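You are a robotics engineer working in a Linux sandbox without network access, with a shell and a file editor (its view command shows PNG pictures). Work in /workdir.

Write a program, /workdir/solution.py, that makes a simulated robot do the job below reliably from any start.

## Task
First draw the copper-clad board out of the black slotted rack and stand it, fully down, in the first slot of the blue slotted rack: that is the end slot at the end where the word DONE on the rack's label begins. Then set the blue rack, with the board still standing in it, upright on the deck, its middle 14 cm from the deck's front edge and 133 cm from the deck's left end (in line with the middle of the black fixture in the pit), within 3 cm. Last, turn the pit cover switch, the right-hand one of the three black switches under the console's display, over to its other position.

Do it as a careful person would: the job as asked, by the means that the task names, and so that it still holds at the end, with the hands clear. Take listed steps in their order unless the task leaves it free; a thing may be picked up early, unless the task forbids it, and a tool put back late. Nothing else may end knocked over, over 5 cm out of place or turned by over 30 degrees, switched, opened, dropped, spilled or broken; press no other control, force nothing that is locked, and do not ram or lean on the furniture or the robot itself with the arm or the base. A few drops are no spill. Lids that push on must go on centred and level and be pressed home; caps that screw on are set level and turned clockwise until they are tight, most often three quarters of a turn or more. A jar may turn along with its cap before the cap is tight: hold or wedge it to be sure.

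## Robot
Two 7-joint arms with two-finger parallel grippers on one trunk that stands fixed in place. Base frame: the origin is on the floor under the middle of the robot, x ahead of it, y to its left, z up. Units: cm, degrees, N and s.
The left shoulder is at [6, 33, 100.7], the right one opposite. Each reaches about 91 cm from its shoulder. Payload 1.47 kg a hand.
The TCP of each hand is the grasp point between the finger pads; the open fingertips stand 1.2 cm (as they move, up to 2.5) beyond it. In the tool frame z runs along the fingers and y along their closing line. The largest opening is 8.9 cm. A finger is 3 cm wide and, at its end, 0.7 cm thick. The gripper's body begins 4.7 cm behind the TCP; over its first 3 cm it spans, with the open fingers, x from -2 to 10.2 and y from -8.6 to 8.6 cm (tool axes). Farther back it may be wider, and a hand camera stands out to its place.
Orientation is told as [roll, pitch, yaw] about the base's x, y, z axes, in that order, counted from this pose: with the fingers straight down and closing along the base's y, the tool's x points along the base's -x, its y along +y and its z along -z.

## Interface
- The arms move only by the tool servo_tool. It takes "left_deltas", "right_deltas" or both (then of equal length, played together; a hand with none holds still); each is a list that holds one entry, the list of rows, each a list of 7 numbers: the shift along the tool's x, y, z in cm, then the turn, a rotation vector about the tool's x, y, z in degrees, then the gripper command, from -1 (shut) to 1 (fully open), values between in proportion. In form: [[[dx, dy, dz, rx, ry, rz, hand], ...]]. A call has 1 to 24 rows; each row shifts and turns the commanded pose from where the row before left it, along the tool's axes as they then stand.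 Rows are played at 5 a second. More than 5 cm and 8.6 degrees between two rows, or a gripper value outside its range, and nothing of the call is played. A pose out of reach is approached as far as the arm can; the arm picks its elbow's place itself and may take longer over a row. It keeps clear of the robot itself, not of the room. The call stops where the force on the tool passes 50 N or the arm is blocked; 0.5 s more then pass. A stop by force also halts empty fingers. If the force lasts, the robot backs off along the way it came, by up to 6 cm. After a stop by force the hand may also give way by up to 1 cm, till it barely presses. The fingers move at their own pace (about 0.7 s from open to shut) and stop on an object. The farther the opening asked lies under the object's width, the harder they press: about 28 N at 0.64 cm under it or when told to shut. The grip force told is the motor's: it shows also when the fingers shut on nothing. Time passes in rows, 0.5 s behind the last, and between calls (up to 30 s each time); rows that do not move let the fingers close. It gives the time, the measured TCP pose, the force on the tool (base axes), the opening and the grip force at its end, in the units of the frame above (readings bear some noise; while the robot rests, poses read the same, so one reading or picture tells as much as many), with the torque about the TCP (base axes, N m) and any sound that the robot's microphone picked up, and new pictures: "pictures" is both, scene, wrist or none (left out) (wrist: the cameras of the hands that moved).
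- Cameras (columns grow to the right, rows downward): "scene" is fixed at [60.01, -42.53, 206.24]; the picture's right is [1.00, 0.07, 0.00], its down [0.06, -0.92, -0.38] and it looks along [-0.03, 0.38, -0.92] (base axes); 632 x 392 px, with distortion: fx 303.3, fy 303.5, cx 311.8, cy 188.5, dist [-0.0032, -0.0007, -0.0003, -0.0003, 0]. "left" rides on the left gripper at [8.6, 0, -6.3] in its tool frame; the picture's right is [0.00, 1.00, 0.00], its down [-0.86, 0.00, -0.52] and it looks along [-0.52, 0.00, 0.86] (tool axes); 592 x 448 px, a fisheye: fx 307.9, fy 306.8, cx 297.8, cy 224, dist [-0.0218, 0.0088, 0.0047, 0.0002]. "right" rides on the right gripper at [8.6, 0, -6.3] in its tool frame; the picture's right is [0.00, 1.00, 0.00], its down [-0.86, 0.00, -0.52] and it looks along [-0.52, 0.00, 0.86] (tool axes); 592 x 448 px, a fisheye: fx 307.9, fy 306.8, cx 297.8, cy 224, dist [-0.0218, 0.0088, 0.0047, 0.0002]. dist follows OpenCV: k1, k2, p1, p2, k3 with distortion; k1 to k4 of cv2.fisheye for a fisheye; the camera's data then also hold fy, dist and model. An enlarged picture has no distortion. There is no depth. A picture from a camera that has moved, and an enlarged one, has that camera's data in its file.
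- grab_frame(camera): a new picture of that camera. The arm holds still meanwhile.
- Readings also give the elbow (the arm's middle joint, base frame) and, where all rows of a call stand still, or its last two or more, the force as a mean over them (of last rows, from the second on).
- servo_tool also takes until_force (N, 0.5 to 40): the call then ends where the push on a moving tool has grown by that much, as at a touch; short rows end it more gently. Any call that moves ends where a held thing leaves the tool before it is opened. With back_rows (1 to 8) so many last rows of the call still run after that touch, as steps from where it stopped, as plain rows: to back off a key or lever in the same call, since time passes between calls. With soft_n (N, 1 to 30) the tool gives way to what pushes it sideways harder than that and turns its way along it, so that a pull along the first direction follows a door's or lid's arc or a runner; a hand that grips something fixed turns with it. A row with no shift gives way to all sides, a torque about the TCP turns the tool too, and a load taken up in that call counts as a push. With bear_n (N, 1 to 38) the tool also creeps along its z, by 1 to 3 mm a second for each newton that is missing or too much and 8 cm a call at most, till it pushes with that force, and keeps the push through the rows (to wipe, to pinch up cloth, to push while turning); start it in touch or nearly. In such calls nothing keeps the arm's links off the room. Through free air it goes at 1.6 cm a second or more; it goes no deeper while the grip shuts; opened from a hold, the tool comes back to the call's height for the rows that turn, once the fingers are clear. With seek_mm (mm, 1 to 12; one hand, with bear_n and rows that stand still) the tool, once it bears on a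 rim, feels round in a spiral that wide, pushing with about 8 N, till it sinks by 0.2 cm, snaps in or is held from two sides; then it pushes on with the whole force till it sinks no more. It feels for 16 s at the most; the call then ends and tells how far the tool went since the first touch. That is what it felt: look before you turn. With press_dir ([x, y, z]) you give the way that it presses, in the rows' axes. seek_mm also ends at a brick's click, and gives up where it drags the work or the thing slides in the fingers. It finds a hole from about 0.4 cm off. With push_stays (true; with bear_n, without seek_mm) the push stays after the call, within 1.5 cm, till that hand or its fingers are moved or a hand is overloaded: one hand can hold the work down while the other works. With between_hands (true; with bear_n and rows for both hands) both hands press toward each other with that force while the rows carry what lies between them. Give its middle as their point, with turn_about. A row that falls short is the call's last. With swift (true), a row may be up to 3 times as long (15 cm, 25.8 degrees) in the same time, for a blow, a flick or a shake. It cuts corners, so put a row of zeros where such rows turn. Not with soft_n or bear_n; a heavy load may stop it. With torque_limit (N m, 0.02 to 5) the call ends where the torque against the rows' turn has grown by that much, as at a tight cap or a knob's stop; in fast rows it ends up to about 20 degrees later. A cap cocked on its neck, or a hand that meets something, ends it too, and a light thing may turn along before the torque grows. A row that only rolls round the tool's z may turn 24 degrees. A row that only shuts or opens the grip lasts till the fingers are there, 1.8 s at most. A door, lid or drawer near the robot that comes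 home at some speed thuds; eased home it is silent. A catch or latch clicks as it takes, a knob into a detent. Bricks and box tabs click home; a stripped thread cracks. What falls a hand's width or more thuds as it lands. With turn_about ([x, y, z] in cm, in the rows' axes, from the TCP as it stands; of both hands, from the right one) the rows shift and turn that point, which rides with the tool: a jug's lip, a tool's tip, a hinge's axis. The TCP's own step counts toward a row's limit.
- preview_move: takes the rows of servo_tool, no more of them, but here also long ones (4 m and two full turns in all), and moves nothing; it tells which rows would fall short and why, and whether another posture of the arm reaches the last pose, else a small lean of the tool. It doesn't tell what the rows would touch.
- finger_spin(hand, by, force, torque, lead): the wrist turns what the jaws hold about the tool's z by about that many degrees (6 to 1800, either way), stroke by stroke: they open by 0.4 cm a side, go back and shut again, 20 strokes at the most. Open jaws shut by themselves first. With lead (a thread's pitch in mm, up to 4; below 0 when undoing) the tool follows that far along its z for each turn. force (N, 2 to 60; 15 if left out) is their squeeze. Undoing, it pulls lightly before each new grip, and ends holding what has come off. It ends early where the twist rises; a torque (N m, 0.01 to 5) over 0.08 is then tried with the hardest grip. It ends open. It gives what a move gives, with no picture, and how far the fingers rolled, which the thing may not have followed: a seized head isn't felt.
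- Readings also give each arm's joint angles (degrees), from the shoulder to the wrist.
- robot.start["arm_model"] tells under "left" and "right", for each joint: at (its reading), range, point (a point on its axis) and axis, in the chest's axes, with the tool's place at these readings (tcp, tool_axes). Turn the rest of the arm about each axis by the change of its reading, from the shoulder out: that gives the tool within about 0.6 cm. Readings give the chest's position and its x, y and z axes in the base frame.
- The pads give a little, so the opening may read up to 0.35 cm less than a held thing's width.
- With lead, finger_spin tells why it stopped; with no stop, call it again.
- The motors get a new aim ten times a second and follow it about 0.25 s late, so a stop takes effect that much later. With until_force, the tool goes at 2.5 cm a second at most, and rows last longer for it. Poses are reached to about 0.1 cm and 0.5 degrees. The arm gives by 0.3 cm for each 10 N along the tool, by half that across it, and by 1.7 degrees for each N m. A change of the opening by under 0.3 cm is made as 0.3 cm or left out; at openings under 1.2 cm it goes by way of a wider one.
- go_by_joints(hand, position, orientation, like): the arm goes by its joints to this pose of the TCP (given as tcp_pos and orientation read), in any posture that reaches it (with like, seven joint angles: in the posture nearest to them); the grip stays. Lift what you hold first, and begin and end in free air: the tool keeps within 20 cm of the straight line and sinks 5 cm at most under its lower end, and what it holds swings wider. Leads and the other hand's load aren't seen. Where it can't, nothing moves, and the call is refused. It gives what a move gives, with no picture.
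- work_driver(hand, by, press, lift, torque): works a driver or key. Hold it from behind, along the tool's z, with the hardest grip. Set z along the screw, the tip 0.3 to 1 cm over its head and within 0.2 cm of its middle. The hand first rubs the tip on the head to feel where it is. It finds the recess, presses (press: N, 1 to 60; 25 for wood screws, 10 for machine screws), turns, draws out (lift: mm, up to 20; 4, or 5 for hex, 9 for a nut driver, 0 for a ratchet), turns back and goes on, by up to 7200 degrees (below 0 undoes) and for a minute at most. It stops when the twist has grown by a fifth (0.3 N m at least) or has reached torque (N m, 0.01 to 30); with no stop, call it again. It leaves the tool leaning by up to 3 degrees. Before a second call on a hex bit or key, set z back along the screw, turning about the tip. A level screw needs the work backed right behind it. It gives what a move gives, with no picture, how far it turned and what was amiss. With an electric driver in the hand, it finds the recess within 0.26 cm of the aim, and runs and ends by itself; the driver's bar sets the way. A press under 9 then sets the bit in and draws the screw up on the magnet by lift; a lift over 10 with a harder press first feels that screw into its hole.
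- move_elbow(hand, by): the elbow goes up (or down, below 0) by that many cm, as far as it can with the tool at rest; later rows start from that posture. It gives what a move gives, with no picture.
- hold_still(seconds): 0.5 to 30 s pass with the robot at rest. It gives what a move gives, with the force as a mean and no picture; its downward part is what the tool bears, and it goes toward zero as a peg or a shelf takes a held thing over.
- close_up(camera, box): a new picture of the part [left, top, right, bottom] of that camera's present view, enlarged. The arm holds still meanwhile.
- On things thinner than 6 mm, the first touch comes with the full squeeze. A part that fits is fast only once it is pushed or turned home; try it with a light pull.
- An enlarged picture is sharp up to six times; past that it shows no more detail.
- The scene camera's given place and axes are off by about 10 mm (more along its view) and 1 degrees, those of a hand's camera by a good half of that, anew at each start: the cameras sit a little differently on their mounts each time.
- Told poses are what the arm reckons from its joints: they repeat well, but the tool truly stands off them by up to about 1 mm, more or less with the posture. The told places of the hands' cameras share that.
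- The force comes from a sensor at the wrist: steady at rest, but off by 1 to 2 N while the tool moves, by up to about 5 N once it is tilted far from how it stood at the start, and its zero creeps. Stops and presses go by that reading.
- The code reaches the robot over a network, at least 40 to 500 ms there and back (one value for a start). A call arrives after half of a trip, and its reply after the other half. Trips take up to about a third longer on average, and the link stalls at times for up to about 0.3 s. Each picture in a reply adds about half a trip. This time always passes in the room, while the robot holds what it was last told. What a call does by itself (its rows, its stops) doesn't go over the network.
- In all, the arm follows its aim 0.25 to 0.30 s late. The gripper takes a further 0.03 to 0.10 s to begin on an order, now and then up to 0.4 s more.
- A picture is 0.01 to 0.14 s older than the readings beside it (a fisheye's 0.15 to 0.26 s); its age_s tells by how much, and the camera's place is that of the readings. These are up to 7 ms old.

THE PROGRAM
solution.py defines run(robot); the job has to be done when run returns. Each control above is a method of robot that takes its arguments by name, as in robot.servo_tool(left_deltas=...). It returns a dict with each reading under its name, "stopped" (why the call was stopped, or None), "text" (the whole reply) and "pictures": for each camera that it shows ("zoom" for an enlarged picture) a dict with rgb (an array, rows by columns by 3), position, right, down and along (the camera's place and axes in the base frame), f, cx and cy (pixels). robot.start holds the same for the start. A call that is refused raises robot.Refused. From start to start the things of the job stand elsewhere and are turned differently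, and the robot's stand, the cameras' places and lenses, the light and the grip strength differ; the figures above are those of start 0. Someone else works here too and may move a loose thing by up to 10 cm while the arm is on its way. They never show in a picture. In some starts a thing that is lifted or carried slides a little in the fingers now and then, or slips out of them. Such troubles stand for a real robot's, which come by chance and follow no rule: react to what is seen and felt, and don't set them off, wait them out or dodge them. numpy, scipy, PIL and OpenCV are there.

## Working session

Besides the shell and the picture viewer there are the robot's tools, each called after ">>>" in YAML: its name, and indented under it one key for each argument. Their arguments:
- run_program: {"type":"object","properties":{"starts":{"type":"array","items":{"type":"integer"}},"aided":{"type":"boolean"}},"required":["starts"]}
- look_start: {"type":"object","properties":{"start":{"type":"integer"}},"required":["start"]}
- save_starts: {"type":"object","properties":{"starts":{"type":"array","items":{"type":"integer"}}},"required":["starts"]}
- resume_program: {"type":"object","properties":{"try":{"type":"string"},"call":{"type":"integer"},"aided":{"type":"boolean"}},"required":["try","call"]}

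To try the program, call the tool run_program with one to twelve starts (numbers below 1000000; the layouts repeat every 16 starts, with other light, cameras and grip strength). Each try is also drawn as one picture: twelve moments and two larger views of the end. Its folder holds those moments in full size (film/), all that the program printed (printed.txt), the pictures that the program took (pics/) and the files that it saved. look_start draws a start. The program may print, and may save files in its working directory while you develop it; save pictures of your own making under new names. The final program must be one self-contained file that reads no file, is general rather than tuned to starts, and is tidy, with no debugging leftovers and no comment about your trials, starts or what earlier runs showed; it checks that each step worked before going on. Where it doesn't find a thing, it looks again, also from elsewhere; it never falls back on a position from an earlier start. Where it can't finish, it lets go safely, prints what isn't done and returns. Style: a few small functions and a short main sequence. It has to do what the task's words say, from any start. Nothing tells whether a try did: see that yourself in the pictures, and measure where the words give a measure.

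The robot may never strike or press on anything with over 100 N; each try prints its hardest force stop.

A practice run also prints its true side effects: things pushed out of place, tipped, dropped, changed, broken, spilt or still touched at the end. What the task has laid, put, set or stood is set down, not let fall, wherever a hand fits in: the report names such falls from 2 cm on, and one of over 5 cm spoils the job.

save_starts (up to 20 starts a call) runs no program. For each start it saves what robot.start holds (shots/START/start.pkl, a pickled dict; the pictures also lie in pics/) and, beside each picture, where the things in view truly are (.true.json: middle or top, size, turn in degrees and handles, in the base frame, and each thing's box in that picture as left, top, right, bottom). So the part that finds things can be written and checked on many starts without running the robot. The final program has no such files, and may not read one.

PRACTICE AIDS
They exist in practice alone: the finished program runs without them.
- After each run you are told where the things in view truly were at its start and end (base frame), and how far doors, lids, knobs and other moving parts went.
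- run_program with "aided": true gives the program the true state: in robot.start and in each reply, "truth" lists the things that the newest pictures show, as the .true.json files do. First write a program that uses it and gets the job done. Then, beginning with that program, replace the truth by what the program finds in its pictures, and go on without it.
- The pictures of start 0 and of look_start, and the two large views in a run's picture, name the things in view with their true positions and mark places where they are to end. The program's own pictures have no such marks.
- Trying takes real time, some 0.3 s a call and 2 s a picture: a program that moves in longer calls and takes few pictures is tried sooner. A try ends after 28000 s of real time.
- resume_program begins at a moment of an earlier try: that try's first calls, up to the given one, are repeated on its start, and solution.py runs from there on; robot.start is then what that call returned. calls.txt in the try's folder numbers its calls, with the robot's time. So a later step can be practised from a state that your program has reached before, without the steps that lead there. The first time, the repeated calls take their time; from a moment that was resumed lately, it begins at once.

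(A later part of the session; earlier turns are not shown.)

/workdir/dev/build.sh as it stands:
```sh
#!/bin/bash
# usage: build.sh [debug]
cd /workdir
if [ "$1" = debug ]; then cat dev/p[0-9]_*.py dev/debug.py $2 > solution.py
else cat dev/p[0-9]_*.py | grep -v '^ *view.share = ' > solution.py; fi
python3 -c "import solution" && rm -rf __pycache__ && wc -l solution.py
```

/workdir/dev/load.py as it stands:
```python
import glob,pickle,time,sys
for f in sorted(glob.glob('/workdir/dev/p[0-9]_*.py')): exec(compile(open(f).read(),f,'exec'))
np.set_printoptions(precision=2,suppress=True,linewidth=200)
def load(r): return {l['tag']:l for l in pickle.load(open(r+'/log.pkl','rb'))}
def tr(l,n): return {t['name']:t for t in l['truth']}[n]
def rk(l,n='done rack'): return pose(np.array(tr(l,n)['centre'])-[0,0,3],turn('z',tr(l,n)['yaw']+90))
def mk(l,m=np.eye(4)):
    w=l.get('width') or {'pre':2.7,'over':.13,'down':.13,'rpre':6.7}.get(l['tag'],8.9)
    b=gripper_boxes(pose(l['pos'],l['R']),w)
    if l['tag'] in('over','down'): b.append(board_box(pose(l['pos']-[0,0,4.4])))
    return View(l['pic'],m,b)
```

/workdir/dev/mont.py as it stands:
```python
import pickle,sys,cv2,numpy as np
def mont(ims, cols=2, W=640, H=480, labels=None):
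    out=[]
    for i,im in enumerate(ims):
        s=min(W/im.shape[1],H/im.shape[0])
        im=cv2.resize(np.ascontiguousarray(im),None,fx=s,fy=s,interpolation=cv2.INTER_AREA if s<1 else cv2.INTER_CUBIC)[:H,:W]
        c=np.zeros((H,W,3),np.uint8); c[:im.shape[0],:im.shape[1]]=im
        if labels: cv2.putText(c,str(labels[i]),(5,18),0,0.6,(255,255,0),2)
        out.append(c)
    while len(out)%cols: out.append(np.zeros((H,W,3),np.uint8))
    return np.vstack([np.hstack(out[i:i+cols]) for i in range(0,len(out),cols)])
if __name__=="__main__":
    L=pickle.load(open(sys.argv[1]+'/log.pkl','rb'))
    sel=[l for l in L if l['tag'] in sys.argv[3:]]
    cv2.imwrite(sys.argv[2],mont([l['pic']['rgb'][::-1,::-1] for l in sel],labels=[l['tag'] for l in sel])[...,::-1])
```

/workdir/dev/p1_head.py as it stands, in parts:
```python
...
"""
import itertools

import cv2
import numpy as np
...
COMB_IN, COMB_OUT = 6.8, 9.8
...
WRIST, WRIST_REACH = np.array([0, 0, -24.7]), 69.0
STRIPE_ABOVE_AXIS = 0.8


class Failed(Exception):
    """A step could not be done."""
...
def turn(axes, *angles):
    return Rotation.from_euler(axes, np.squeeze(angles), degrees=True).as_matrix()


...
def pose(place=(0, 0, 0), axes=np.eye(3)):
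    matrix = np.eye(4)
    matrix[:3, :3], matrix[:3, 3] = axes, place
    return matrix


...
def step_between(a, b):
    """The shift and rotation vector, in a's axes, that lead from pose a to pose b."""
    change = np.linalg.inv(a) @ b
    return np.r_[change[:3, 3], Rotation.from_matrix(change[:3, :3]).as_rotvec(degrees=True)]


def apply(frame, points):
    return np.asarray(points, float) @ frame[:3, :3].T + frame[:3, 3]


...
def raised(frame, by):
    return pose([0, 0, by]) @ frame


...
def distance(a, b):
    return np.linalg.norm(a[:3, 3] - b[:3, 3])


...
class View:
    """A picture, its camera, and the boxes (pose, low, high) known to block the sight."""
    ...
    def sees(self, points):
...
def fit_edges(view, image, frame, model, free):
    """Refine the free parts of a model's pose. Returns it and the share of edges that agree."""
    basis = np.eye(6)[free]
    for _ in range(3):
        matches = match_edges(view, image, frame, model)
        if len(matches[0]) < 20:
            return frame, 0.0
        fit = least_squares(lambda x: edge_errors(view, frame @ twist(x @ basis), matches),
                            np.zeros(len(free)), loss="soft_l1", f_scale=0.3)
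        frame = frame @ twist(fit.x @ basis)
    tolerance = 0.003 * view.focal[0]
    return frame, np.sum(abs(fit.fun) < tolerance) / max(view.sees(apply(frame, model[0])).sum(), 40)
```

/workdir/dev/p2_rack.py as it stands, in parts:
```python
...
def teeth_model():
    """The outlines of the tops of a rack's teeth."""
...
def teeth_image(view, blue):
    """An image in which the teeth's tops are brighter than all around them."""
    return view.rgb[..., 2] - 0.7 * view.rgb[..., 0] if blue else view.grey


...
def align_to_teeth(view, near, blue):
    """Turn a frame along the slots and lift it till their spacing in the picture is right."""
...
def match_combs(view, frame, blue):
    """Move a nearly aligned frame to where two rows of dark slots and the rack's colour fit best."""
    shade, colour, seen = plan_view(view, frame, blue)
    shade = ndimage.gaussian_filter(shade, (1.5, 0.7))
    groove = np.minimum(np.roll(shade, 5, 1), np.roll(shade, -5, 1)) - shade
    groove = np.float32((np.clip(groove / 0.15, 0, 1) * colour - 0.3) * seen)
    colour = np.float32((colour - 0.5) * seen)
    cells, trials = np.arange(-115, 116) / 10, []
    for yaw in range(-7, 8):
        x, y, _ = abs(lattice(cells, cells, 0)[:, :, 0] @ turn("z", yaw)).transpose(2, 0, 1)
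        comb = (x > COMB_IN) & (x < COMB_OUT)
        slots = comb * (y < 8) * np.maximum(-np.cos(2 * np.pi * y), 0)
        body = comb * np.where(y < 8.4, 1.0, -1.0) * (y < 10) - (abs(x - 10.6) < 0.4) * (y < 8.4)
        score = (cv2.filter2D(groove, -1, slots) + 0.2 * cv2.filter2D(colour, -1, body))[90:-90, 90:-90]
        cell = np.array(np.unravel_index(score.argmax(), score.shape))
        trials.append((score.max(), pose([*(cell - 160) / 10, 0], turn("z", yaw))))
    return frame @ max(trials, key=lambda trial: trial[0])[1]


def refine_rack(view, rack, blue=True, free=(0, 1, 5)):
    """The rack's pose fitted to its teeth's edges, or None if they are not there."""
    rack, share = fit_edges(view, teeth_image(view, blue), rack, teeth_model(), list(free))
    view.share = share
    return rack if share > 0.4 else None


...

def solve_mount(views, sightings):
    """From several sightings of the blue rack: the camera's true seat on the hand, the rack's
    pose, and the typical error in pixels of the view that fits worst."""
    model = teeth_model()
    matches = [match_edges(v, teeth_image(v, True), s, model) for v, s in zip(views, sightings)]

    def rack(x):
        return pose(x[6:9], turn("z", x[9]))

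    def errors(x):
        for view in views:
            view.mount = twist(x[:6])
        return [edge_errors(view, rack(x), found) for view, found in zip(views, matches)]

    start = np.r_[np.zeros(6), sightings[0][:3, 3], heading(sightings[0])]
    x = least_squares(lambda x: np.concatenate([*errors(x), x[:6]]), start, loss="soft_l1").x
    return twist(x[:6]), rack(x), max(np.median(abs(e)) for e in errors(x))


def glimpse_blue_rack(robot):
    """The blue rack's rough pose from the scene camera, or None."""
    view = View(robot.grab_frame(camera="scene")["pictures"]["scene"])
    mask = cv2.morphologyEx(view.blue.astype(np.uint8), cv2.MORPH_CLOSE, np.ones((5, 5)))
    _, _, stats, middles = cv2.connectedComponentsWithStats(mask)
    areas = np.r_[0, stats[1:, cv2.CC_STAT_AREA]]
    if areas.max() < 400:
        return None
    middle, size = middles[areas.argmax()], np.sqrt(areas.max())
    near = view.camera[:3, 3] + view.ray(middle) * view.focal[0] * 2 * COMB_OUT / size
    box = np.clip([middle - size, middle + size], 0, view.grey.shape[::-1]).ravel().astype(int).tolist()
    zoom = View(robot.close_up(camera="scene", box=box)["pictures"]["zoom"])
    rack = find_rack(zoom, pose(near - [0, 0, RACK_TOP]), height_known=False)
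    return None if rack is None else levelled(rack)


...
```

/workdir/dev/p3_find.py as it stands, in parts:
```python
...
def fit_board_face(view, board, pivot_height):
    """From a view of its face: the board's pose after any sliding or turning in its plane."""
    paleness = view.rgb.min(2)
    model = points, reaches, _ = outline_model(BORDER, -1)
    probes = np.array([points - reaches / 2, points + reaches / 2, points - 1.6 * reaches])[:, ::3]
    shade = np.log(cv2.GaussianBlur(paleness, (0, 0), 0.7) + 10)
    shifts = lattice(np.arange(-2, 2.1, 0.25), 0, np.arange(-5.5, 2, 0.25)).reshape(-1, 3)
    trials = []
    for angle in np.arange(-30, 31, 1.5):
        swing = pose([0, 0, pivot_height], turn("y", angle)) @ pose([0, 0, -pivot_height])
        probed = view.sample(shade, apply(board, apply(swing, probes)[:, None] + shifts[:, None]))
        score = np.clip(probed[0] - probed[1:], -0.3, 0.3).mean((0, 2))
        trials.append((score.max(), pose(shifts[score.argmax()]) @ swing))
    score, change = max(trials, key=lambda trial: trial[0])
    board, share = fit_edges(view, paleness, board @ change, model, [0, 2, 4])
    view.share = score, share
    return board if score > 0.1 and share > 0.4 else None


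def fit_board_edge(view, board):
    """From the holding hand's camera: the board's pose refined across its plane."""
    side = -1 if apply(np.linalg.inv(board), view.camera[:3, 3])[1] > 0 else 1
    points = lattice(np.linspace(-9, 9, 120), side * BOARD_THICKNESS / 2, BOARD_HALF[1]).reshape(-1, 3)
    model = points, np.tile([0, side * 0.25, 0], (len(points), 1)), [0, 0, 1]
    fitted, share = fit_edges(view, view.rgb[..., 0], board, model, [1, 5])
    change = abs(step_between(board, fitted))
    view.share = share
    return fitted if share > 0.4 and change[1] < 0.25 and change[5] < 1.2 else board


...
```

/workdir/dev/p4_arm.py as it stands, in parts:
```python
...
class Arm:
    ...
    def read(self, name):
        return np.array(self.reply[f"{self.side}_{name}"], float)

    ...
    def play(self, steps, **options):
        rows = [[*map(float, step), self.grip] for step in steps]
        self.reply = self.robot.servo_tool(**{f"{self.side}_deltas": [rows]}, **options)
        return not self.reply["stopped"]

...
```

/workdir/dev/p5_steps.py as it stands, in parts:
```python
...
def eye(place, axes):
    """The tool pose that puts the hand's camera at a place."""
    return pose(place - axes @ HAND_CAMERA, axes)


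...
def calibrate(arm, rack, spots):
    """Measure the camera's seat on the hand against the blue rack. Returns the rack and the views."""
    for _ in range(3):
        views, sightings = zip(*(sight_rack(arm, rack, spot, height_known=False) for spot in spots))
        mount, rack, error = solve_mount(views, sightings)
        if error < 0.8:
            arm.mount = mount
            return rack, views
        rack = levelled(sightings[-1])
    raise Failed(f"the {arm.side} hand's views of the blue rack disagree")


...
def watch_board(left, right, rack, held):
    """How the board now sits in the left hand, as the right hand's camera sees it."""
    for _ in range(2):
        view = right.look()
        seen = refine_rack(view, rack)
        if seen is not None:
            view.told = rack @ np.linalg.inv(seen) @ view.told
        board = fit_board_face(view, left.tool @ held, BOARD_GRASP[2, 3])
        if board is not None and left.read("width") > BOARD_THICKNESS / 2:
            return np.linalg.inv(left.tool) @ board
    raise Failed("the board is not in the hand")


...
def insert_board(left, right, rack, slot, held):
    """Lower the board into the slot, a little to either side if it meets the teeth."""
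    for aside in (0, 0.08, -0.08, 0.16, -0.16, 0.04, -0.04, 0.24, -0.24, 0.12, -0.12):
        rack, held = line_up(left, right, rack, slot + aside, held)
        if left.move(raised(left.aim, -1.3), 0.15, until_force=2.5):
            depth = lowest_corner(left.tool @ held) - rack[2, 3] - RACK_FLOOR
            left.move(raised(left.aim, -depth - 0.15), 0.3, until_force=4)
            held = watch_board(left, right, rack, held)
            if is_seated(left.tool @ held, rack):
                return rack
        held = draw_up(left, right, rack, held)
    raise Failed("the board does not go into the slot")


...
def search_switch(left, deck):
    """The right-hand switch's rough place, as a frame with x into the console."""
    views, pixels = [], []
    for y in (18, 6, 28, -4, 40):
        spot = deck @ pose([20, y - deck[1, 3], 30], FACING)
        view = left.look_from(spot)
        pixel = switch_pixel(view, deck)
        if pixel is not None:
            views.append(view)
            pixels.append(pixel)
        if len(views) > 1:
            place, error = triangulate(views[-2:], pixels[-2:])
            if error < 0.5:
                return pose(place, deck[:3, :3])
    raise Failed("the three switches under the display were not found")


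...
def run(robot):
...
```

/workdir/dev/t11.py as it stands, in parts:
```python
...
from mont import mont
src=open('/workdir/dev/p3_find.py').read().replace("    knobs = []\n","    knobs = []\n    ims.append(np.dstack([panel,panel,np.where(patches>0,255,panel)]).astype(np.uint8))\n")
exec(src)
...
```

```bash
cd /workdir; grep -v "grab_frame" runs/009_start2/full.txt | sed 's/  */ /g; s/ F\[.*\] w/ w/; s/servo_tool//' | cut -c1-190 | head -120
```

```text
> search_blue_rack
 #1 go_by_joints right t=5.1 [ 39.98 -39.99 117.97] [ -0.3 -10. 90. ] w8.87 q[ -5 -20 -10 101 6 100 76] 
 TRUE copper-clad board [60. 23.6 93.7 4.45 0. ]
 TRUE done rack [ 57.6 -10.2 89. 0. -9. ]
 TRUE first cover switch [ 87. 5. 105. 0.]
 TRUE waiting rack [60. 16. 89. 0. -9.]
 #2 go_by_joints left t=9.6 [ 41.96 14.99 121.97] [ -0.1 25.1 179.9] w8.87 q[ 32 -27 2 109 -13 77 34] 
 #4 close_up V1 {'camera': 'scene', 'box': [254, 155, 392, 293]}
 = find_rack V1 -> P[ 57.92 -11.11 85.02 -0.63 -0.69 0.12] 1.000
 = glimpse_blue_rack -> P[ 57.92 -11.11 85.02 0. 0. 0.12] 
 #5  left t=14.2 [ 52.82 -5.14 111.64] [ 0. 25. -179.6] w8.87 q[ 35 11 12 86 -22 67 52] 
 = find_rack V2 -> P[ 57.9 -10.23 85.4 0.08 -0.01 0.47] 0.964
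= search_blue_rack -> P[ 57.9 -10.23 85.4 0. 0. 0.47] 
> calibrate
 #7  left t=17.5 [ 52.75 -4.26 112.1 ] [ 0. 25. -179.6] w8.87 q[ 35 10 11 87 -21 67 52] 
 = find_rack V3 -> P[ 57.93 -10.25 85.38 0.18 -0.17 0.39] 0.960
 #9  left t=21.5 [ 52.78 -9.27 101.08] [ 0.1 24.9 -179.5] w8.87 q[ 38 18 12 93 -27 55 62] 
 = find_rack V4 -> P[ 57.88 -10.26 85.43 0.09 0.1 0.36] 0.926
 #11  left t=25.6 [ 53.68 -4.39 104.11] [ 0.2 25.1 145.7] w8.87 q[ 23 7 16 106 -5 43 8] 
 = find_rack V5 -> P[ 57.87 -10.36 85.41 0.2 -0.03 0.43] 0.956
 #13  left t=29.4 [ 46.41 -1.66 104.13] [ 0.3 40.2 165.5] w8.87 q[ 23 -12 21 131 -32 28 54] 
 = find_rack V6 -> P[ 58.03 -10.32 85.5 0.1 0.18 0.38] 0.954
 #15  left t=33.8 [ 50.93 -3.98 103.76] [ 15.5 19.9 -158.4] w8.87 q[ 22 4 21 109 -17 45 71] 
 = find_rack V7 -> P[57.84 -9.97 85.3 -0.91 -0.43 -2.79] 0.601
 = solve_mount -> (P[ 0. 0.25 -0.33 -0.05 0.04 0.29], P[ 57.65 -10.29 85.76 0. 0. -0.01], 0.744) 
= calibrate -> (P[ 57.65 -10.29 85.76 0. 0. -0.01], (V3, V4, V5, V6, V7)) 
> survey_deck
 #17  left t=41.5 [ 42.53 71.99 117.76] [ 0. 24.8 -179.9] w8.87 q[ 40 -6 -91 89 13 76 -53] 
 #18  left t=42.4 [ 42.52 72. 117.68] [ 0. 24.8 -179.8] w8.87 q[ 40 -6 -91 89 13 76 -53] 
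 = find_front_edge -> P[36.4 -0. 85.76 0. 0. -0. ] 
 = find_deck_corner V8 -> P[ 36.4 100.37 85.76 0. 0. -0. ] 0.029
= survey_deck -> P[ 36.4 100.37 85.76 0. 0. -0. ] 
> calibrate
 #20  right t=45.9 [ 43.07 -15.43 109.05] [ 0.2 -9.7 54.9] w8.87 q[ -1 -21 19 119 13 74 140] 
 = find_rack V9 -> P[ 57.35 -10.21 85.69 0.26 0.17 -0.4 ] 0.921
 #22  right t=50.1 [ 54.6 -13.64 104.4 ] [ 0.4 -0.2 89.9] w8.87 q[ 2 10 22 93 -3 78 114] 
 = find_rack V10 -> P[ 57.38 -10.74 85.62 0.55 1.16 -3.35] 0.602
 #24  right t=54.1 [ 57.35 -16.43 107.67] [ 0.1 -8. 109.9] w8.87 q[-3 14 21 83 3 85 87] 
 = find_rack V11 -> P[ 57.39 -10.21 85.67 0.25 0.32 -0.44] 0.980
 #26  right t=58.3 [ 57.64 -22.61 112.49] [ 0.1 -34.9 90. ] w8.87 q[-17 8 15 88 33 87 85] 
 = find_rack V12 -> P[57.28 -9.97 85.72 0.26 0.45 -0.22] 0.985
 = solve_mount -> (P[ 0.64 0.67 -0.42 0.4 -1.1 0.09], P[ 57.27 -10.25 86.35 0. 0. -1.3 ], 0.533) 
= calibrate -> (P[ 57.27 -10.25 86.35 0. 0. -1.3 ], (V9, V10, V11, V12)) 
= first_slot V9 -> 7.500 0.027
> search_black_rack
 #28  left t=65.2 [ 56.13 16.73 109.36] [ 0.2 24.8 -179.8] w8.87 q[ 23 -8 -2 114 -11 52 26] 
 = find_rack V13 -> P[60.05 15.96 85.76 0. 0. 0.1 ] 0.755
= search_black_rack -> P[60.05 15.96 85.76 0. 0. 0.1 ] 
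> take_board
 > hover_over_board
 #30  left t=68.5 [ 59.98 23.54 105.27] [ 0.1 24.8 -179.8] w2.69 q[ 19 -4 -8 116 -8 44 16] 
 = find_rack V14 -> P[60.11 15.9 85.76 0. 0. 0.17] 0.791
 = board_slot V14 -> 7.500 (0.936, 7.700, 0.366)
 = hover_over_board -> P[60.08 23.4 93.36 0. 0. 0.17] 
 #32  left t=71.8 [ 60.04 23.44 105.28] [ 0. 24.8 -179.8] w2.69 q[ 19 -4 -8 116 -8 44 16] 
 #33  left t=76.2 [59.96 23.45 97.46] [ 0. 24.8 -179.8] w2.69 q[ 19 0 -8 125 -9 31 18] 4
 #34  left t=77.5 [59.96 23.46 97.48] [ 0. 24.8 -179.9] w0.14 q[ 19 0 -8 125 -9 31 18] 
 TRUE copper-clad board [60. 23.5 93.7 4.5 0. ]
= take_board -> P[ -1.77 -0. 3.81 180. -25. -0. ] 
> draw_up
 #35  left t=81.1 [ 59.97 23.44 104.11] [ 0. 24.8 -179.8] w0.14 q[ 19 -4 -7 118 -8 42 16] 
 TRUE copper-clad board [ 60. 23.5 100.3 4.5 0. ]
 > watch_board
 = fit_board_face V15 -> P[ 60.69 23.44 100.71 0. 0.39 0.2 ] (0.237, 0.969)
 = watch_board -> P[ -0.77 0. 3.39 180. -25.19 -0. ] 
= draw_up -> P[ -0.77 0. 3.39 180. -25.19 -0. ] 
> insert_board
 > line_up
 #37  left t=87.3 [ 58.33 11.65 103.68] [ 0. 24.7 179.6] w0.14 q[ 24 1 1 113 -14 45 33] 2.5
 TRUE copper-clad board [58.4 11.7 99.9 4.5 0. ]
 #38  left t=92.8 [ 56.84 -0.08 103.19] [ 0.1 24.7 178.7] w0.14 q[ 31 10 6 101 -20 50 47] 2.5
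 TRUE copper-clad board [56.9 0. 99.4 4.5 0. ]
 #39  left t=95.0 [ 56.56 -2.5 103.03] [ 0.1 24.7 178.7] w0.14 q[ 33 13 7 98 -21 52 49] 2.5
 TRUE copper-clad board [56.6 -2.4 99.3 4.5 0. ]
 = find_rack V16 -> P[ 57.67 -10.34 85.76 0. 0. 0.22] 0.936
 > watch_board
 = fit_board_face V17 -> P[56.51 -2.5 99.74 -0.09 0.24 -1.34] (0.239, 0.844)
 = watch_board -> P[ -1.42 -0. 2.96 180. -24.94 -0. ] 
 #42  left t=99.6 [ 57.47 -2.57 102.86] [ 0. 24.7 -179.9] w0.14 q[ 33 15 7 96 -22 52 50] 2.5
 TRUE copper-clad board [57.5 -2.5 99.1 4.5 0. ]
 = find_rack V18 -> P[ 57.65 -10.33 85.76 0. 0. 0.25] 0.948
 > watch_board
 = fit_board_face V19 -> P[58.1 -2.57 99.39 0. 0.99 0.1 ] (0.243, 0.797)
 = watch_board -> P[ -0.88 -0. 3.42 180. -25.69 -0. ] 
 #45  left t=104.7 [ 56.75 -2.62 103.12] [ 0.1 25.3 -179.8] w0.14 q[ 34 13 7 97 -22 52 52] 2.5
 TRUE copper-clad board [56.9 -2.5 99.3 4.5 0. ]
 = find_rack V20 -> P[ 57.65 -10.34 85.76 0. 0. 0.25] 0.858
 > watch_board
 TRUE copper-clad board [56.9 -2.6 99.3 4.5 0. ]
 = fit_board_face V21 -> P[56.73 -2.63 99.79 -0.09 -0.35 0.16] (0.240, 0.703)
 = watch_board -> P[ -1.44 -0. 3. 180. -24.95 -0. ] 
 #48  left t=109.8 [ 57.48 -2.62 102.93] [ 0.1 24.6 -179.8] w0.14 q[ 33 15 7 95 -22 53 50] 2.5
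 TRUE copper-clad board [57.5 -2.5 99.2 4.5 0. ]
 = find_rack V22 -> P[ 57.67 -10.34 85.76 0. 0. 0.23] 0.952
 > watch_board
 = fit_board_face V23 -> P[58.12 -2.62 99.48 -0.09 0.92 0.16] (0.238, 0.891)
 = watch_board -> P[ -0.85 -0. 3.4 180. -25.52 -0. ] 
 #51  left t=115.0 [ 56.82 -2.62 103.05] [ -0.3 24.9 -179.9] w0.14 q[ 34 14 7 96 -22 53 51] 2.5
 TRUE copper-clad board [56.9 -2.5 99.3 4.5 0. ]
 = find_rack V24 -> P[ 57.66 -10.33 85.76 0. 0. 0.22] 0.855
 > watch_board
 = fit_board_face V25 -> P[57.46 -2.6 99.62 0.27 0.72 0.23] (0.242, 0.844)
 = watch_board -> P[ -0.87 0. 3.38 180. -25.62 -0. ] 
 #54  left t=119.9 [ 56.76 -2.55 102.7 ] [ 0.2 25. -179.7] w0.14 q[ 34 13 7 98 -22 52 51] 
 TRUE copper-clad board [56.8 -2.5 98.9 4.5 0. ]
 #55  left t=121.2 [ 56.84 -2.87 102.64] [ -0.8 25.3 179.7] w0.14 q[ 34 14 7 97 -23 52 52] 
 TRUE copper-clad board [56.9 -2.7 98.9 4.55 0. ]
 #56  left t=122.5 [ 57.01 -2.86 102.35] [ 0.2 26.2 -179.8] w0.14 q[ 34 14 7 98 -24 50 53] 
 TRUE copper-clad board [57.2 -2.8 98.6 4.5 0. ]
 #57  left t=123.8 [ 56.98 -2.8 102.63] [ 0.1 25.5 -179.5] w0.14 q[ 34 14 7 97 -23 51 52] 
 TRUE copper-clad board [57.1 -2.7 98.9 4.5 0. ]
 #58  left t=125.1 [ 56.98 -2.8 102.61] [ 0.1 25.6 -179.5] w0.14 q[ 34 14 7 97 -23 51 52] 
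 = line_up -> (P[ 57.66 -10.33 85.76 0. 0. 0.22], P[ -0.87 0. 3.38 180. -25.62 -0. ]) 
 #59  left t=126.4 [ 56.98 -2.83 102.52] [ 0.1 25.5 -179.5] w0.14 q[ 34 14 7 97 -23 51 52] 2.5 STOP stopped in row 3 (left hand): the force on the tool changed by as much as was asked; the c
 TRUE copper-clad board [57.1 -2.7 98.8 4.5 0. ]
 > draw_up
 #60  left t=128.0 [ 56.98 -2.81 103.35] [ 0.1 25.5 -179.5] w0.14 q[ 34 14 7 96 -23 52 52] 
 TRUE copper-clad board [57.1 -2.8 99.6 4.5 0. ]
 > watch_board
 = fit_board_face V26 -> P[57.64 -2.81 99.91 -0.09 0.7 0.46] (0.238, 0.828)
```

```bash
cd /workdir && cat > dev/mv.py <<'E'
import sys,pickle,cv2
sys.path.insert(0,'/workdir/dev')
from mont import mont
ims=[];lab=[]
for a in sys.argv[1:]:
    r,tags=a.split(':'); P=pickle.load(open(f'/workdir/runs/{r}/log.pkl','rb'))
    for t in tags.split(','): ims.append(P[int(t)]['pic']['rgb']); lab.append(r[4:]+' V'+t)
cv2.imwrite('/tmp/a.png',mont(ims,min(3,len(ims)),444,336,lab)[...,::-1])
E
cat >> dev/load.py <<'E'
def logs(r): return pickle.load(open(f'/workdir/runs/{r}/log.pkl','rb'))
def vw(p): return View(p['pic'],p.get('mount',np.eye(4)),p.get('blockers',()))
E
python3 dev/mv.py 009_start2:1,7,9,10,11,14
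```

```text
(no output)
```

View /tmp/a.png

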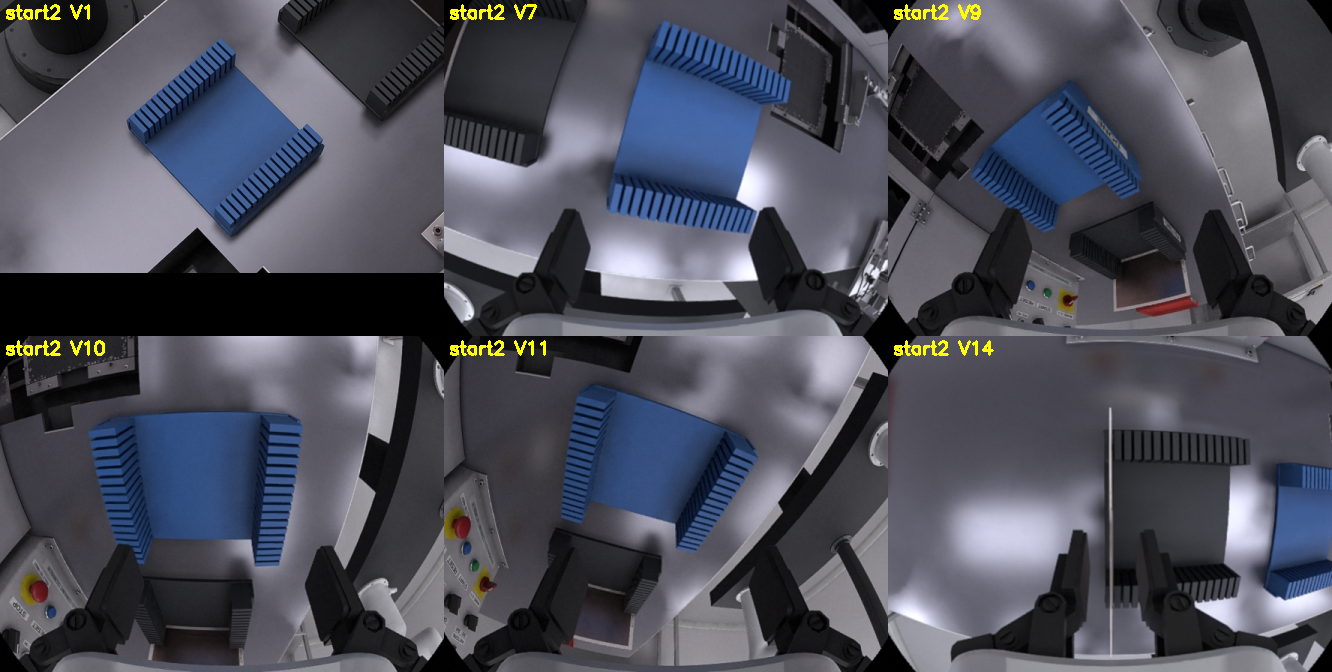

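```bash
cd /workdir && python3 - <<'E'
s=open('dev/p2_rack.py').read()
a=s.index('def refine_rack'); b=s.index('def solve_mount')
s=s[:a]+'''def fit_teeth(view, rack, blue=True, free=ON_THE_DECK):
    """Fit a rack's pose to its teeth's edges, also trying either comb a slot further along."""
    image, model = teeth_image(view, blue), teeth_model()
    skew = np.degrees(1 / (COMB_IN + COMB_OUT))
    skips = [pose([0, (near + far) / 2, 0], turn("z", (far - near) * skew))
             for near, far in ((1, 1), (-1, -1), (1, 0), (-1, 0), (0, 1), (0, -1))]
    share, rack = fit_edges(view, image, rack, model, free)
    while True:
        rival = max((fit_edges(view, image, rack @ skip, model, free) for skip in skips), key=by_score)
        if rival[0] <= share:
            return share, rack
        share, rack = rival


def find_rack(view, near, blue=True, free=ON_THE_DECK):
    """The pose of the blue or the black rack within 16 cm of `near`, or None."""
    frame, rise = align_to_teeth(view, near, blue)
    for lift in [0] if free == ON_THE_DECK else [rise, 0]:
        share, rack = fit_teeth(view, match_combs(view, raised(frame, lift), blue), blue, free)
        view.share = share
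        if share > (0.75 if blue else 0.5):
            return rack
    return None


'''+s[b:]
s=s.replace("height_known=False","free=ANY_POSE").replace("key=lambda trial: trial[0]","key=by_score")
open('dev/p2_rack.py','w').write(s)
s=open('dev/p1_head.py').read()
s=s.replace('import itertools\n','import itertools\nimport operator\n').replace('STRIPE_ABOVE_AXIS = 0.8\n','STRIPE_ABOVE_AXIS = 0.8\nON_THE_DECK, IN_ITS_PLANE, ANY_POSE = [0, 1, 5], [0, 2, 4], [0, 1, 2, 3, 4, 5]\nby_score = operator.itemgetter(0)\n')
s=s.replace("Returns it and the share of edges that agree.","Returns the share of edges that agree, and it.").replace("return frame, 0.0","return 0.0, frame")
s=s.replace("return frame, np.sum(abs(fit.fun) < tolerance) / max(view.sees(apply(frame, model[0])).sum(), 40)","return np.sum(abs(fit.fun) < tolerance) / max(view.sees(apply(frame, model[0])).sum(), 40), frame")
open('dev/p1_head.py','w').write(s)
s=open('dev/p3_find.py').read()
s=s.replace("key=lambda trial: trial[0]","key=by_score").replace("board, share = fit_edges(view, paleness, board @ change, model, [0, 2, 4])","share, board = fit_edges(view, paleness, board @ change, model, IN_ITS_PLANE)").replace("fitted, share = fit_edges","share, fitted = fit_edges")
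open('dev/p3_find.py','w').write(s)
s=open('dev/p5_steps.py').read()
s=s.replace("height_known=False","free=ANY_POSE").replace('''        seen = refine_rack(view, rack)
        if seen is not None:
''','''        share, seen = fit_teeth(view, rack)
        if share > 0.6 and distance(seen, rack) < 0.5:
''')
open('dev/p5_steps.py','w').write(s)
E
cat > dev/t12.py <<'E'
exec(open('/workdir/dev/load.py').read())
P=logs('009_start2')
for idx in ([3,4,5,6,7],[9,10,11,12]):
    V=[];S=[]
    for i in idx:
        v=vw(P[i]); v.mount=np.eye(4); t=time.time(); s=find_rack(v,P[i]['calls'][0][1][0],True,ANY_POSE); print(i,step_between(pose(),s),v.share,time.time()-t); V.append(v); S.append(s)
    m,r,e=solve_mount(V,S); print(step_between(pose(),m),step_between(pose(),r),e)
    print([ (round(a,2),step_between(r,b)[[0,1,5]]) for a,b in (fit_teeth(v,r) for v in V)])
    for i in ([13,14,16,18,20] if idx[0]==3 else [17,19]):
        v=vw(P[i]); v.mount=m; t=time.time(); s=find_rack(v,pose([60,16,r[2,3]]) if i<15 else r,i>15); print(i,step_between(pose(),s),v.share,time.time()-t)
import cProfile; cProfile.run('find_rack(v,r)',sort='cumtime',filename='/tmp/prof')
import pstats; pstats.Stats('/tmp/prof').sort_stats('cumtime').print_stats(14)
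E
python3 dev/t12.py | sed 's/np.float64//g' | cut -c1-260
```

```text
3 [ 57.93 -10.25  85.38   0.18  -0.17   0.39] 0.96045197740113 2.3542840480804443
4 [ 57.88 -10.26  85.43   0.09   0.1    0.36] 0.9257142857142857 2.1261773109436035
5 [ 57.87 -10.36  85.41   0.2   -0.02   0.43] 0.9556135770234987 2.1594626903533936
6 [ 58.03 -10.32  85.5    0.1    0.18   0.38] 0.9540816326530612 2.110081195831299
7 [ 57.9  -10.35  85.39  -0.03   0.17   0.31] 0.9436997319034852 2.7874386310577393
[-0.04  0.28 -0.5   0.06  0.03  0.38] [ 57.69 -10.26  85.93   0.     0.    -0.  ] 0.17334332303547162
[((0.96), array([ 0.01, -0.  , -0.02])), ((0.94), array([-0.  ,  0.  , -0.02])), ((0.95), array([0.01, 0.  , 0.05])), ((0.94), array([ 0.01, -0.  ,  0.02])), ((0.95), array([ 0.01,  0.  , -0.04]))]
13 [60.1  14.99 85.93  0.    0.    0.01] 0.765625 2.5914993286132812
14 [60.12 15.93 85.93  0.    0.    0.17] 0.7346938775510204 2.008028507232666
16 [ 57.7  -10.3   85.93   0.     0.     0.11] 0.919831223628692 2.1829614639282227
18 [ 57.68 -10.29  85.93   0.     0.     0.12] 0.9521531100478469 2.293217420578003
20 [ 57.67 -10.3   85.93   0.     0.     0.12] 0.92018779342723 2.1462395191192627
9 [ 57.35 -10.21  85.69   0.26   0.17  -0.4 ] 0.9206896551724137 2.030735731124878
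10 [ 57.41 -10.28  85.67   0.38   0.21  -0.48] 0.9382716049382716 2.309518814086914
11 [ 57.39 -10.21  85.67   0.26   0.32  -0.44] 0.9795918367346939 1.888695240020752
12 [57.28 -9.97 85.72  0.26  0.45 -0.22] 0.9846938775510204 1.8741140365600586
[ 0.01  0.46 -0.28  0.35 -0.09 -0.46] [ 57.45 -10.17  86.09   0.     0.    -0.09] 0.2428889455378661
[((0.93), array([0.01, 0.01, 0.  ])), ((0.93), array([ 0.02, -0.01, -0.  ])), ((0.97), array([-0.  ,  0.  ,  0.02])), ((0.98), array([-0.01, -0.  , -0.03]))]
17 [ 57.44 -10.16  86.09   0.     0.    -0.14] 0.9540816326530612 1.8384177684783936
19 [ 57.44 -10.16  86.09   0.     0.    -0.15] 0.9387755102040817 1.828723430633545
Thu Dec 24 02:09:22 2026    /tmp/prof

         69204 function calls (69015 primitive calls) in 2.210 seconds

   Ordered by: cumulative time
   List reduced from 309 to 14 due to restriction <14>

   ncalls  tottime  percall  cumtime  percall filename:lineno(function)
        1    0.000    0.000    2.210    2.210 {built-in method builtins.exec}
        1    0.000    0.000    2.210    2.210 <string>:1(<module>)
        1    0.002    0.002    2.210    2.210 /workdir/dev/p2_rack.py:79(find_rack)
        1    0.047    0.047    1.131    1.131 /workdir/dev/p2_rack.py:46(match_combs)
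        2    0.001    0.001    0.799    0.399 /workdir/dev/p2_rack.py:20(plan_view)
       30    0.183    0.006    0.786    0.026 /workdir/dev/p1_head.py:126(sees)
       30    0.651    0.022    0.651    0.022 {filter2D}
        1    0.013    0.013    0.607    0.607 /workdir/dev/p2_rack.py:31(align_to_teeth)
     1967    0.504    0.000    0.504    0.000 {method 'reduce' of 'numpy.ufunc' objects}
        1    0.000    0.000    0.469    0.469 /workdir/dev/p2_rack.py:65(fit_teeth)
        7    0.001    0.000    0.466    0.067 /workdir/dev/p1_head.py:188(fit_edges)
   130/21    0.000    0.000    0.396    0.019 {built-in method builtins.max}
        7    0.000    0.000    0.396    0.057 /workdir/dev/p2_rack.py:73(<genexpr>)
      418    0.118    0.000    0.307    0.001 /workdir/dev/p1_head.py:106(project)
```

```bash
cd /workdir && python3 - <<'E'
s=open('dev/p2_rack.py').read()
s=s.replace("if rival[0] <= share:","if rival[0] < share + 0.04:")
open('dev/p2_rack.py','w').write(s)
s=open('dev/p5_steps.py').read()
s=s.replace("if error < 0.8:","if error < 0.5:")
open('dev/p5_steps.py','w').write(s)
E
sed -i 's/for aside in (0, 0.08, -0.08, 0.16, -0.16, 0.04, -0.04, 0.24, -0.24, 0.12, -0.12):/for aside in (0, 0.08, -0.08, 0.16, -0.16):/' dev/p5_steps.py; dev/build.sh debug
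```

```text
950 solution.py
```

>>> run_program:
  starts: [0,2,5,10]
  aided: true

```text
start 0: the program ran to its end; ended at 175 s after 82 calls; force stops 0; side effects: none; picture: runs/010_start0/film.png
truly, at the start (base frame, cm): copper-clad board middle [65.0, 23.6, 93.7], turned -90.0 degrees; first slot of the done rack top [60.5, 0.2, 86.7], turned -90.0 degrees; done rack middle [60.5, -7.3, 89.0], turned -90.0 degrees; front deck top [55.0, -30.0, 86.0], turned -90.0 degrees; first cover switch middle [90.7, 5.0, 105.0], turned to 0.0 degrees (shut 0.0, open 60.0); first supply cupboard latch middle [44.3, -5.0, 79.1], turned to 0.0 degrees (shut 0.0, open 90.0)
truly, at the end (base frame, cm): copper-clad board middle [60.4, 2.2, 98.0], turned -90.0 degrees; first slot of the done rack top [60.5, 0.2, 86.7], turned -90.0 degrees; done rack middle [60.5, -7.3, 89.0], turned -90.0 degrees; front deck top [55.0, -30.0, 86.0], turned -90.0 degrees; first cover switch middle [90.7, 5.0, 105.0], turned to 0.0 degrees (shut 0.0, open 60.0); waiting rack middle [65.0, 16.0, 89.0], turned -90.0 degrees; first supply cupboard latch middle [44.3, -5.0, 79.1], turned to 0.0 degrees (shut 0.0, open 90.0); first stop button middle [90.0, 4.5, 95.2], slid to 0.0 (shut 0.0, open 0.5); first vacuum switch middle [90.7, 15.0, 105.0], turned to 0.0 degrees (shut 0.0, open 60.0); first hood door middle [95.0, -32.6, 105.5], turned to 0.0 degrees (shut 0.0, open 110.0); first reset button middle [91.2, 11.0, 95.2], slid to -0.0 (shut 0.0, open 0.4); first start button middle [91.2, 17.0, 95.2], slid to -0.0 (shut 0.0, open 0.4); first pattern switch middle [90.7, 25.0, 105.0], turned to 0.0 degrees (shut 0.0, open 60.0); first chuck fixture middle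 [82.2, -33.3, 77.8], slid to 0.0 (shut 0.0, open 32.3); first mains switch middle [90.7, 25.0, 95.2], turned to 90.0 degrees (shut 0.0, open 90.0)
truly, parts that move: first cover switch turns from 0 (shut) to 60 (open) degrees: 0 at the start, 0 to 0 on the way, 0 at the end; first supply cupboard latch turns from 0 (shut) to 90 (open) degrees: 0 at the start, 0 to 0 on the way, 0 at the end; first filter cupboard latch turns from 0 (shut) to 90 (open) degrees: 0 at the start, 0 to 0 on the way, 0 at the end; first stop button slides from 0 (shut) to 5 (open) mm: 0 at the start, 0 to 0 on the way, 0 at the end; first vacuum switch turns from 0 (shut) to 60 (open) degrees: 0 at the start, 0 to 0 on the way, 0 at the end; first reset button slides from 0 (shut) to 4 (open) mm: -0 at the start, -0 to -0 on the way, -0 at the end; first pattern switch turns from 0 (shut) to 60 (open) degrees: 0 at the start, 0 to 0 on the way, 0 at the end; first mains switch turns from 0 (shut) to 90 (open) degrees: 90 at the start, 90 to 90 on the way, 90 at the end
Not done: stand the board in the blue rack, place the blue rack, turn the pit cover switch (the board does not go into the slot).
{'n': 82, 'solve_mount': 2, 'line_up': 5, 'draw_up': 6, 'carry_rack': None, 'read_switch': None} 33

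start 2: the program ran to its end; ended at 195 s after 93 calls; force stops 0; side effects: none; picture: runs/010_start2/film.png
truly, at the start (base frame, cm): copper-clad board middle [60.0, 23.6, 93.7], turned -90.0 degrees; first slot of the done rack top [57.6, -2.7, 86.7], turned -90.0 degrees; done rack middle [57.6, -10.2, 89.0], turned -90.0 degrees; front deck top [50.0, -30.0, 86.0], turned -90.0 degrees; first cover switch middle [85.7, 5.0, 105.0], turned to 0.0 degrees (shut 0.0, open 60.0); waiting rack middle [60.0, 16.0, 89.0], turned -90.0 degrees
truly, at the end (base frame, cm): copper-clad board middle [50.3, -24.3, 93.7], turned -90.0 degrees; first slot of the done rack top [50.3, -24.5, 86.7], turned -90.0 degrees; done rack middle [50.3, -32.0, 89.0], turned -90.0 degrees; front deck top [50.0, -30.0, 86.0], turned -90.0 degrees; first cover switch middle [85.7, 5.0, 105.0], turned to 0.0 degrees (shut 0.0, open 60.0); waiting rack middle [60.0, 16.0, 89.0], turned -90.0 degrees; first vacuum switch middle [85.7, 15.0, 105.0], turned to 0.0 degrees (shut 0.0, open 60.0); first pattern switch middle [85.7, 25.0, 105.0], turned to 0.0 degrees (shut 0.0, open 60.0); first pit shutter middle [77.0, -49.6, 85.7], slid to 0.0 (shut 20.0, open 0.0); first mains switch middle [85.7, 25.0, 95.2], turned to 90.0 degrees (shut 0.0, open 90.0); first start button middle [86.2, 17.0, 95.2], slid to -0.0 (shut 0.0, open 0.4); first reset button middle [86.2, 11.0, 95.2], slid to -0.0 (shut 0.0, open 0.4); first stop button middle [85.0, 4.5, 95.2], slid to 0.0 (shut 0.0, open 0.5); first hood door middle [90.0, -32.6, 105.5], turned to 0.0 degrees (shut 0.0, open 110.0)
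truly, parts that move: first cover switch turns from 0 (shut) to 60 (open) degrees: 0 at the start, 0 to 0 on the way, 0 at the end; first filter cupboard latch turns from 0 (shut) to 90 (open) degrees: 0 at the start, 0 to 0 on the way, 0 at the end; first supply cupboard latch turns from 0 (shut) to 90 (open) degrees: 0 at the start, 0 to 0 on the way, 0 at the end; first stop button slides from 0 (shut) to 5 (open) mm: 0 at the start, 0 to 0 on the way, 0 at the end; first vacuum switch turns from 0 (shut) to 60 (open) degrees: 0 at the start, 0 to 0 on the way, 0 at the end; first reset button slides from 0 (shut) to 4 (open) mm: -0 at the start, -0 to -0 on the way, -0 at the end; first start button slides from 0 (shut) to 4 (open) mm: -0 at the start, -0 to -0 on the way, -0 at the end; first pattern switch turns from 0 (shut) to 60 (open) degrees: 0 at the start, 0 to 0 on the way, 0 at the end
Not done: place the blue rack, turn the pit cover switch (the board no longer stands in the blue rack).
{'n': 93, 'solve_mount': 2, 'line_up': 3, 'draw_up': 3, 'carry_rack': 1, 'read_switch': None} 29

start 5: the program ran to its end; ended at 157 s after 69 calls; force stops 0; side effects: none; picture: runs/010_start5/film.png
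truly, at the start (base frame, cm): copper-clad board middle [55.0, 23.6, 93.7], turned -90.0 degrees; first slot of the done rack top [53.4, 1.1, 86.7], turned -90.0 degrees; done rack middle [53.4, -6.4, 89.0], turned -90.0 degrees; front deck top [45.0, -30.0, 86.0], turned -90.0 degrees; first cover switch middle [80.7, 5.0, 105.0], turned to 0.0 degrees (shut 0.0, open 60.0); waiting rack middle [55.0, 16.0, 89.0], turned -90.0 degrees; first supply cupboard latch middle [34.3, -5.0, 79.1], turned to 0.0 degrees (shut 0.0, open 90.0)
truly, at the end (base frame, cm): copper-clad board middle [45.5, -24.6, 93.7], turned -90.0 degrees; first slot of the done rack top [45.4, -24.7, 86.7], turned -90.0 degrees; done rack middle [45.4, -32.2, 89.0], turned -90.0 degrees; front deck top [45.0, -30.0, 86.0], turned -90.0 degrees; first cover switch middle [80.7, 5.0, 105.0], turned to 0.0 degrees (shut 0.0, open 60.0); waiting rack middle [55.0, 16.0, 89.0], turned -90.0 degrees; first pattern switch middle [80.7, 25.0, 105.0], turned to 0.0 degrees (shut 0.0, open 60.0); first vacuum switch middle [80.7, 15.0, 105.0], turned to 0.0 degrees (shut 0.0, open 60.0); first pit shutter middle [72.0, -49.6, 85.7], slid to 0.0 (shut 20.0, open 0.0); first mains switch middle [80.7, 25.0, 95.2], turned to 90.0 degrees (shut 0.0, open 90.0); first start button middle [81.2, 17.0, 95.2], slid to -0.0 (shut 0.0, open 0.4); first reset button middle [81.2, 11.0, 95.2], slid to -0.0 (shut 0.0, open 0.4); first hood door middle [85.0, -32.6, 105.5], turned to 0.0 degrees (shut 0.0, open 110.0); first stop button middle [80.0, 4.5, 95.2], slid to 0.0 (shut 0.0, open 0.5)
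truly, parts that move: first cover switch turns from 0 (shut) to 60 (open) degrees: 0 at the start, 0 to 0 on the way, 0 at the end; first supply cupboard latch turns from 0 (shut) to 90 (open) degrees: 0 at the start, 0 to 0 on the way, 0 at the end; first filter cupboard latch turns from 0 (shut) to 90 (open) degrees: 0 at the start, 0 to 0 on the way, 0 at the end; first vacuum switch turns from 0 (shut) to 60 (open) degrees: 0 at the start, 0 to 0 on the way, 0 at the end; first pattern switch turns from 0 (shut) to 60 (open) degrees: 0 at the start, 0 to 0 on the way, 0 at the end; first stop button slides from 0 (shut) to 5 (open) mm: 0 at the start, 0 to 0 on the way, 0 at the end; first reset button slides from 0 (shut) to 4 (open) mm: -0 at the start, -0 to -0 on the way, -0 at the end; first start button slides from 0 (shut) to 4 (open) mm: -0 at the start, -0 to -0 on the way, -0 at the end
Not done: place the blue rack, turn the pit cover switch (the board no longer stands in the blue rack).
{'n': 69, 'solve_mount': 2, 'line_up': 1, 'draw_up': 1, 'carry_rack': 1, 'read_switch': None} 24

start 10: the program ran to its end; ended at 191 s after 94 calls; force stops 0; side effects: none; picture: runs/010_start10/film.png
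truly, at the start (base frame, cm): copper-clad board middle [60.0, 18.6, 93.7], turned -90.0 degrees; first slot of the done rack top [55.7, -12.2, 86.7], turned -90.0 degrees; done rack middle [55.7, -19.7, 89.0], turned -90.0 degrees; front deck top [50.0, -35.0, 86.0], turned -90.0 degrees; first cover switch middle [85.7, 0.0, 105.0], turned to 0.0 degrees (shut 0.0, open 60.0); first supply cupboard latch middle [39.3, -10.0, 79.1], turned to 0.0 degrees (shut 0.0, open 90.0)
truly, at the end (base frame, cm): copper-clad board middle [50.7, -29.6, 93.7], turned 90.0 degrees; first slot of the done rack top [50.7, -29.5, 86.7], turned -90.0 degrees; done rack middle [50.8, -37.0, 89.0], turned -90.0 degrees; front deck top [50.0, -35.0, 86.0], turned -90.0 degrees; first cover switch middle [85.7, 0.0, 105.0], turned to 0.0 degrees (shut 0.0, open 60.0); waiting rack middle [60.0, 11.0, 89.0], turned -90.0 degrees; first vacuum switch middle [85.7, 10.0, 105.0], turned to 0.0 degrees (shut 0.0, open 60.0); first pattern switch middle [85.7, 20.0, 105.0], turned to 0.0 degrees (shut 0.0, open 60.0); first pit shutter middle [77.0, -54.6, 85.7], slid to 0.0 (shut 20.0, open 0.0); first start button middle [86.2, 12.0, 95.2], slid to -0.0 (shut 0.0, open 0.4); first reset button middle [86.2, 6.0, 95.2], slid to -0.0 (shut 0.0, open 0.4); first stop button middle [85.0, -0.5, 95.2], slid to 0.0 (shut 0.0, open 0.5); first hood door middle [90.0, -37.6, 105.5], turned to 0.0 degrees (shut 0.0, open 110.0); first mains switch middle [85.7, 20.0, 95.2], turned to 90.0 degrees (shut 0.0, open 90.0)
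truly, parts that move: first cover switch turns from 0 (shut) to 60 (open) degrees: 0 at the start, 0 to 0 on the way, 0 at the end; first supply cupboard latch turns from 0 (shut) to 90 (open) degrees: 0 at the start, 0 to 0 on the way, 0 at the end; first filter cupboard latch turns from 0 (shut) to 90 (open) degrees: 0 at the start, 0 to 0 on the way, 0 at the end; first vacuum switch turns from 0 (shut) to 60 (open) degrees: 0 at the start, 0 to 0 on the way, 0 at the end; first stop button slides from 0 (shut) to 5 (open) mm: 0 at the start, 0 to 0 on the way, 0 at the end; first reset button slides from 0 (shut) to 4 (open) mm: -0 at the start, -0 to -0 on the way, -0 at the end; first start button slides from 0 (shut) to 4 (open) mm: -0 at the start, -0 to -0 on the way, -0 at the end; first pattern switch turns from 0 (shut) to 60 (open) degrees: 0 at the start, 0 to 0 on the way, 0 at the end
Not done: place the blue rack, turn the pit cover switch (the board no longer stands in the blue rack).
{'n': 94, 'solve_mount': 2, 'line_up': 3, 'draw_up': 3, 'carry_rack': 1, 'read_switch': None} 30
```

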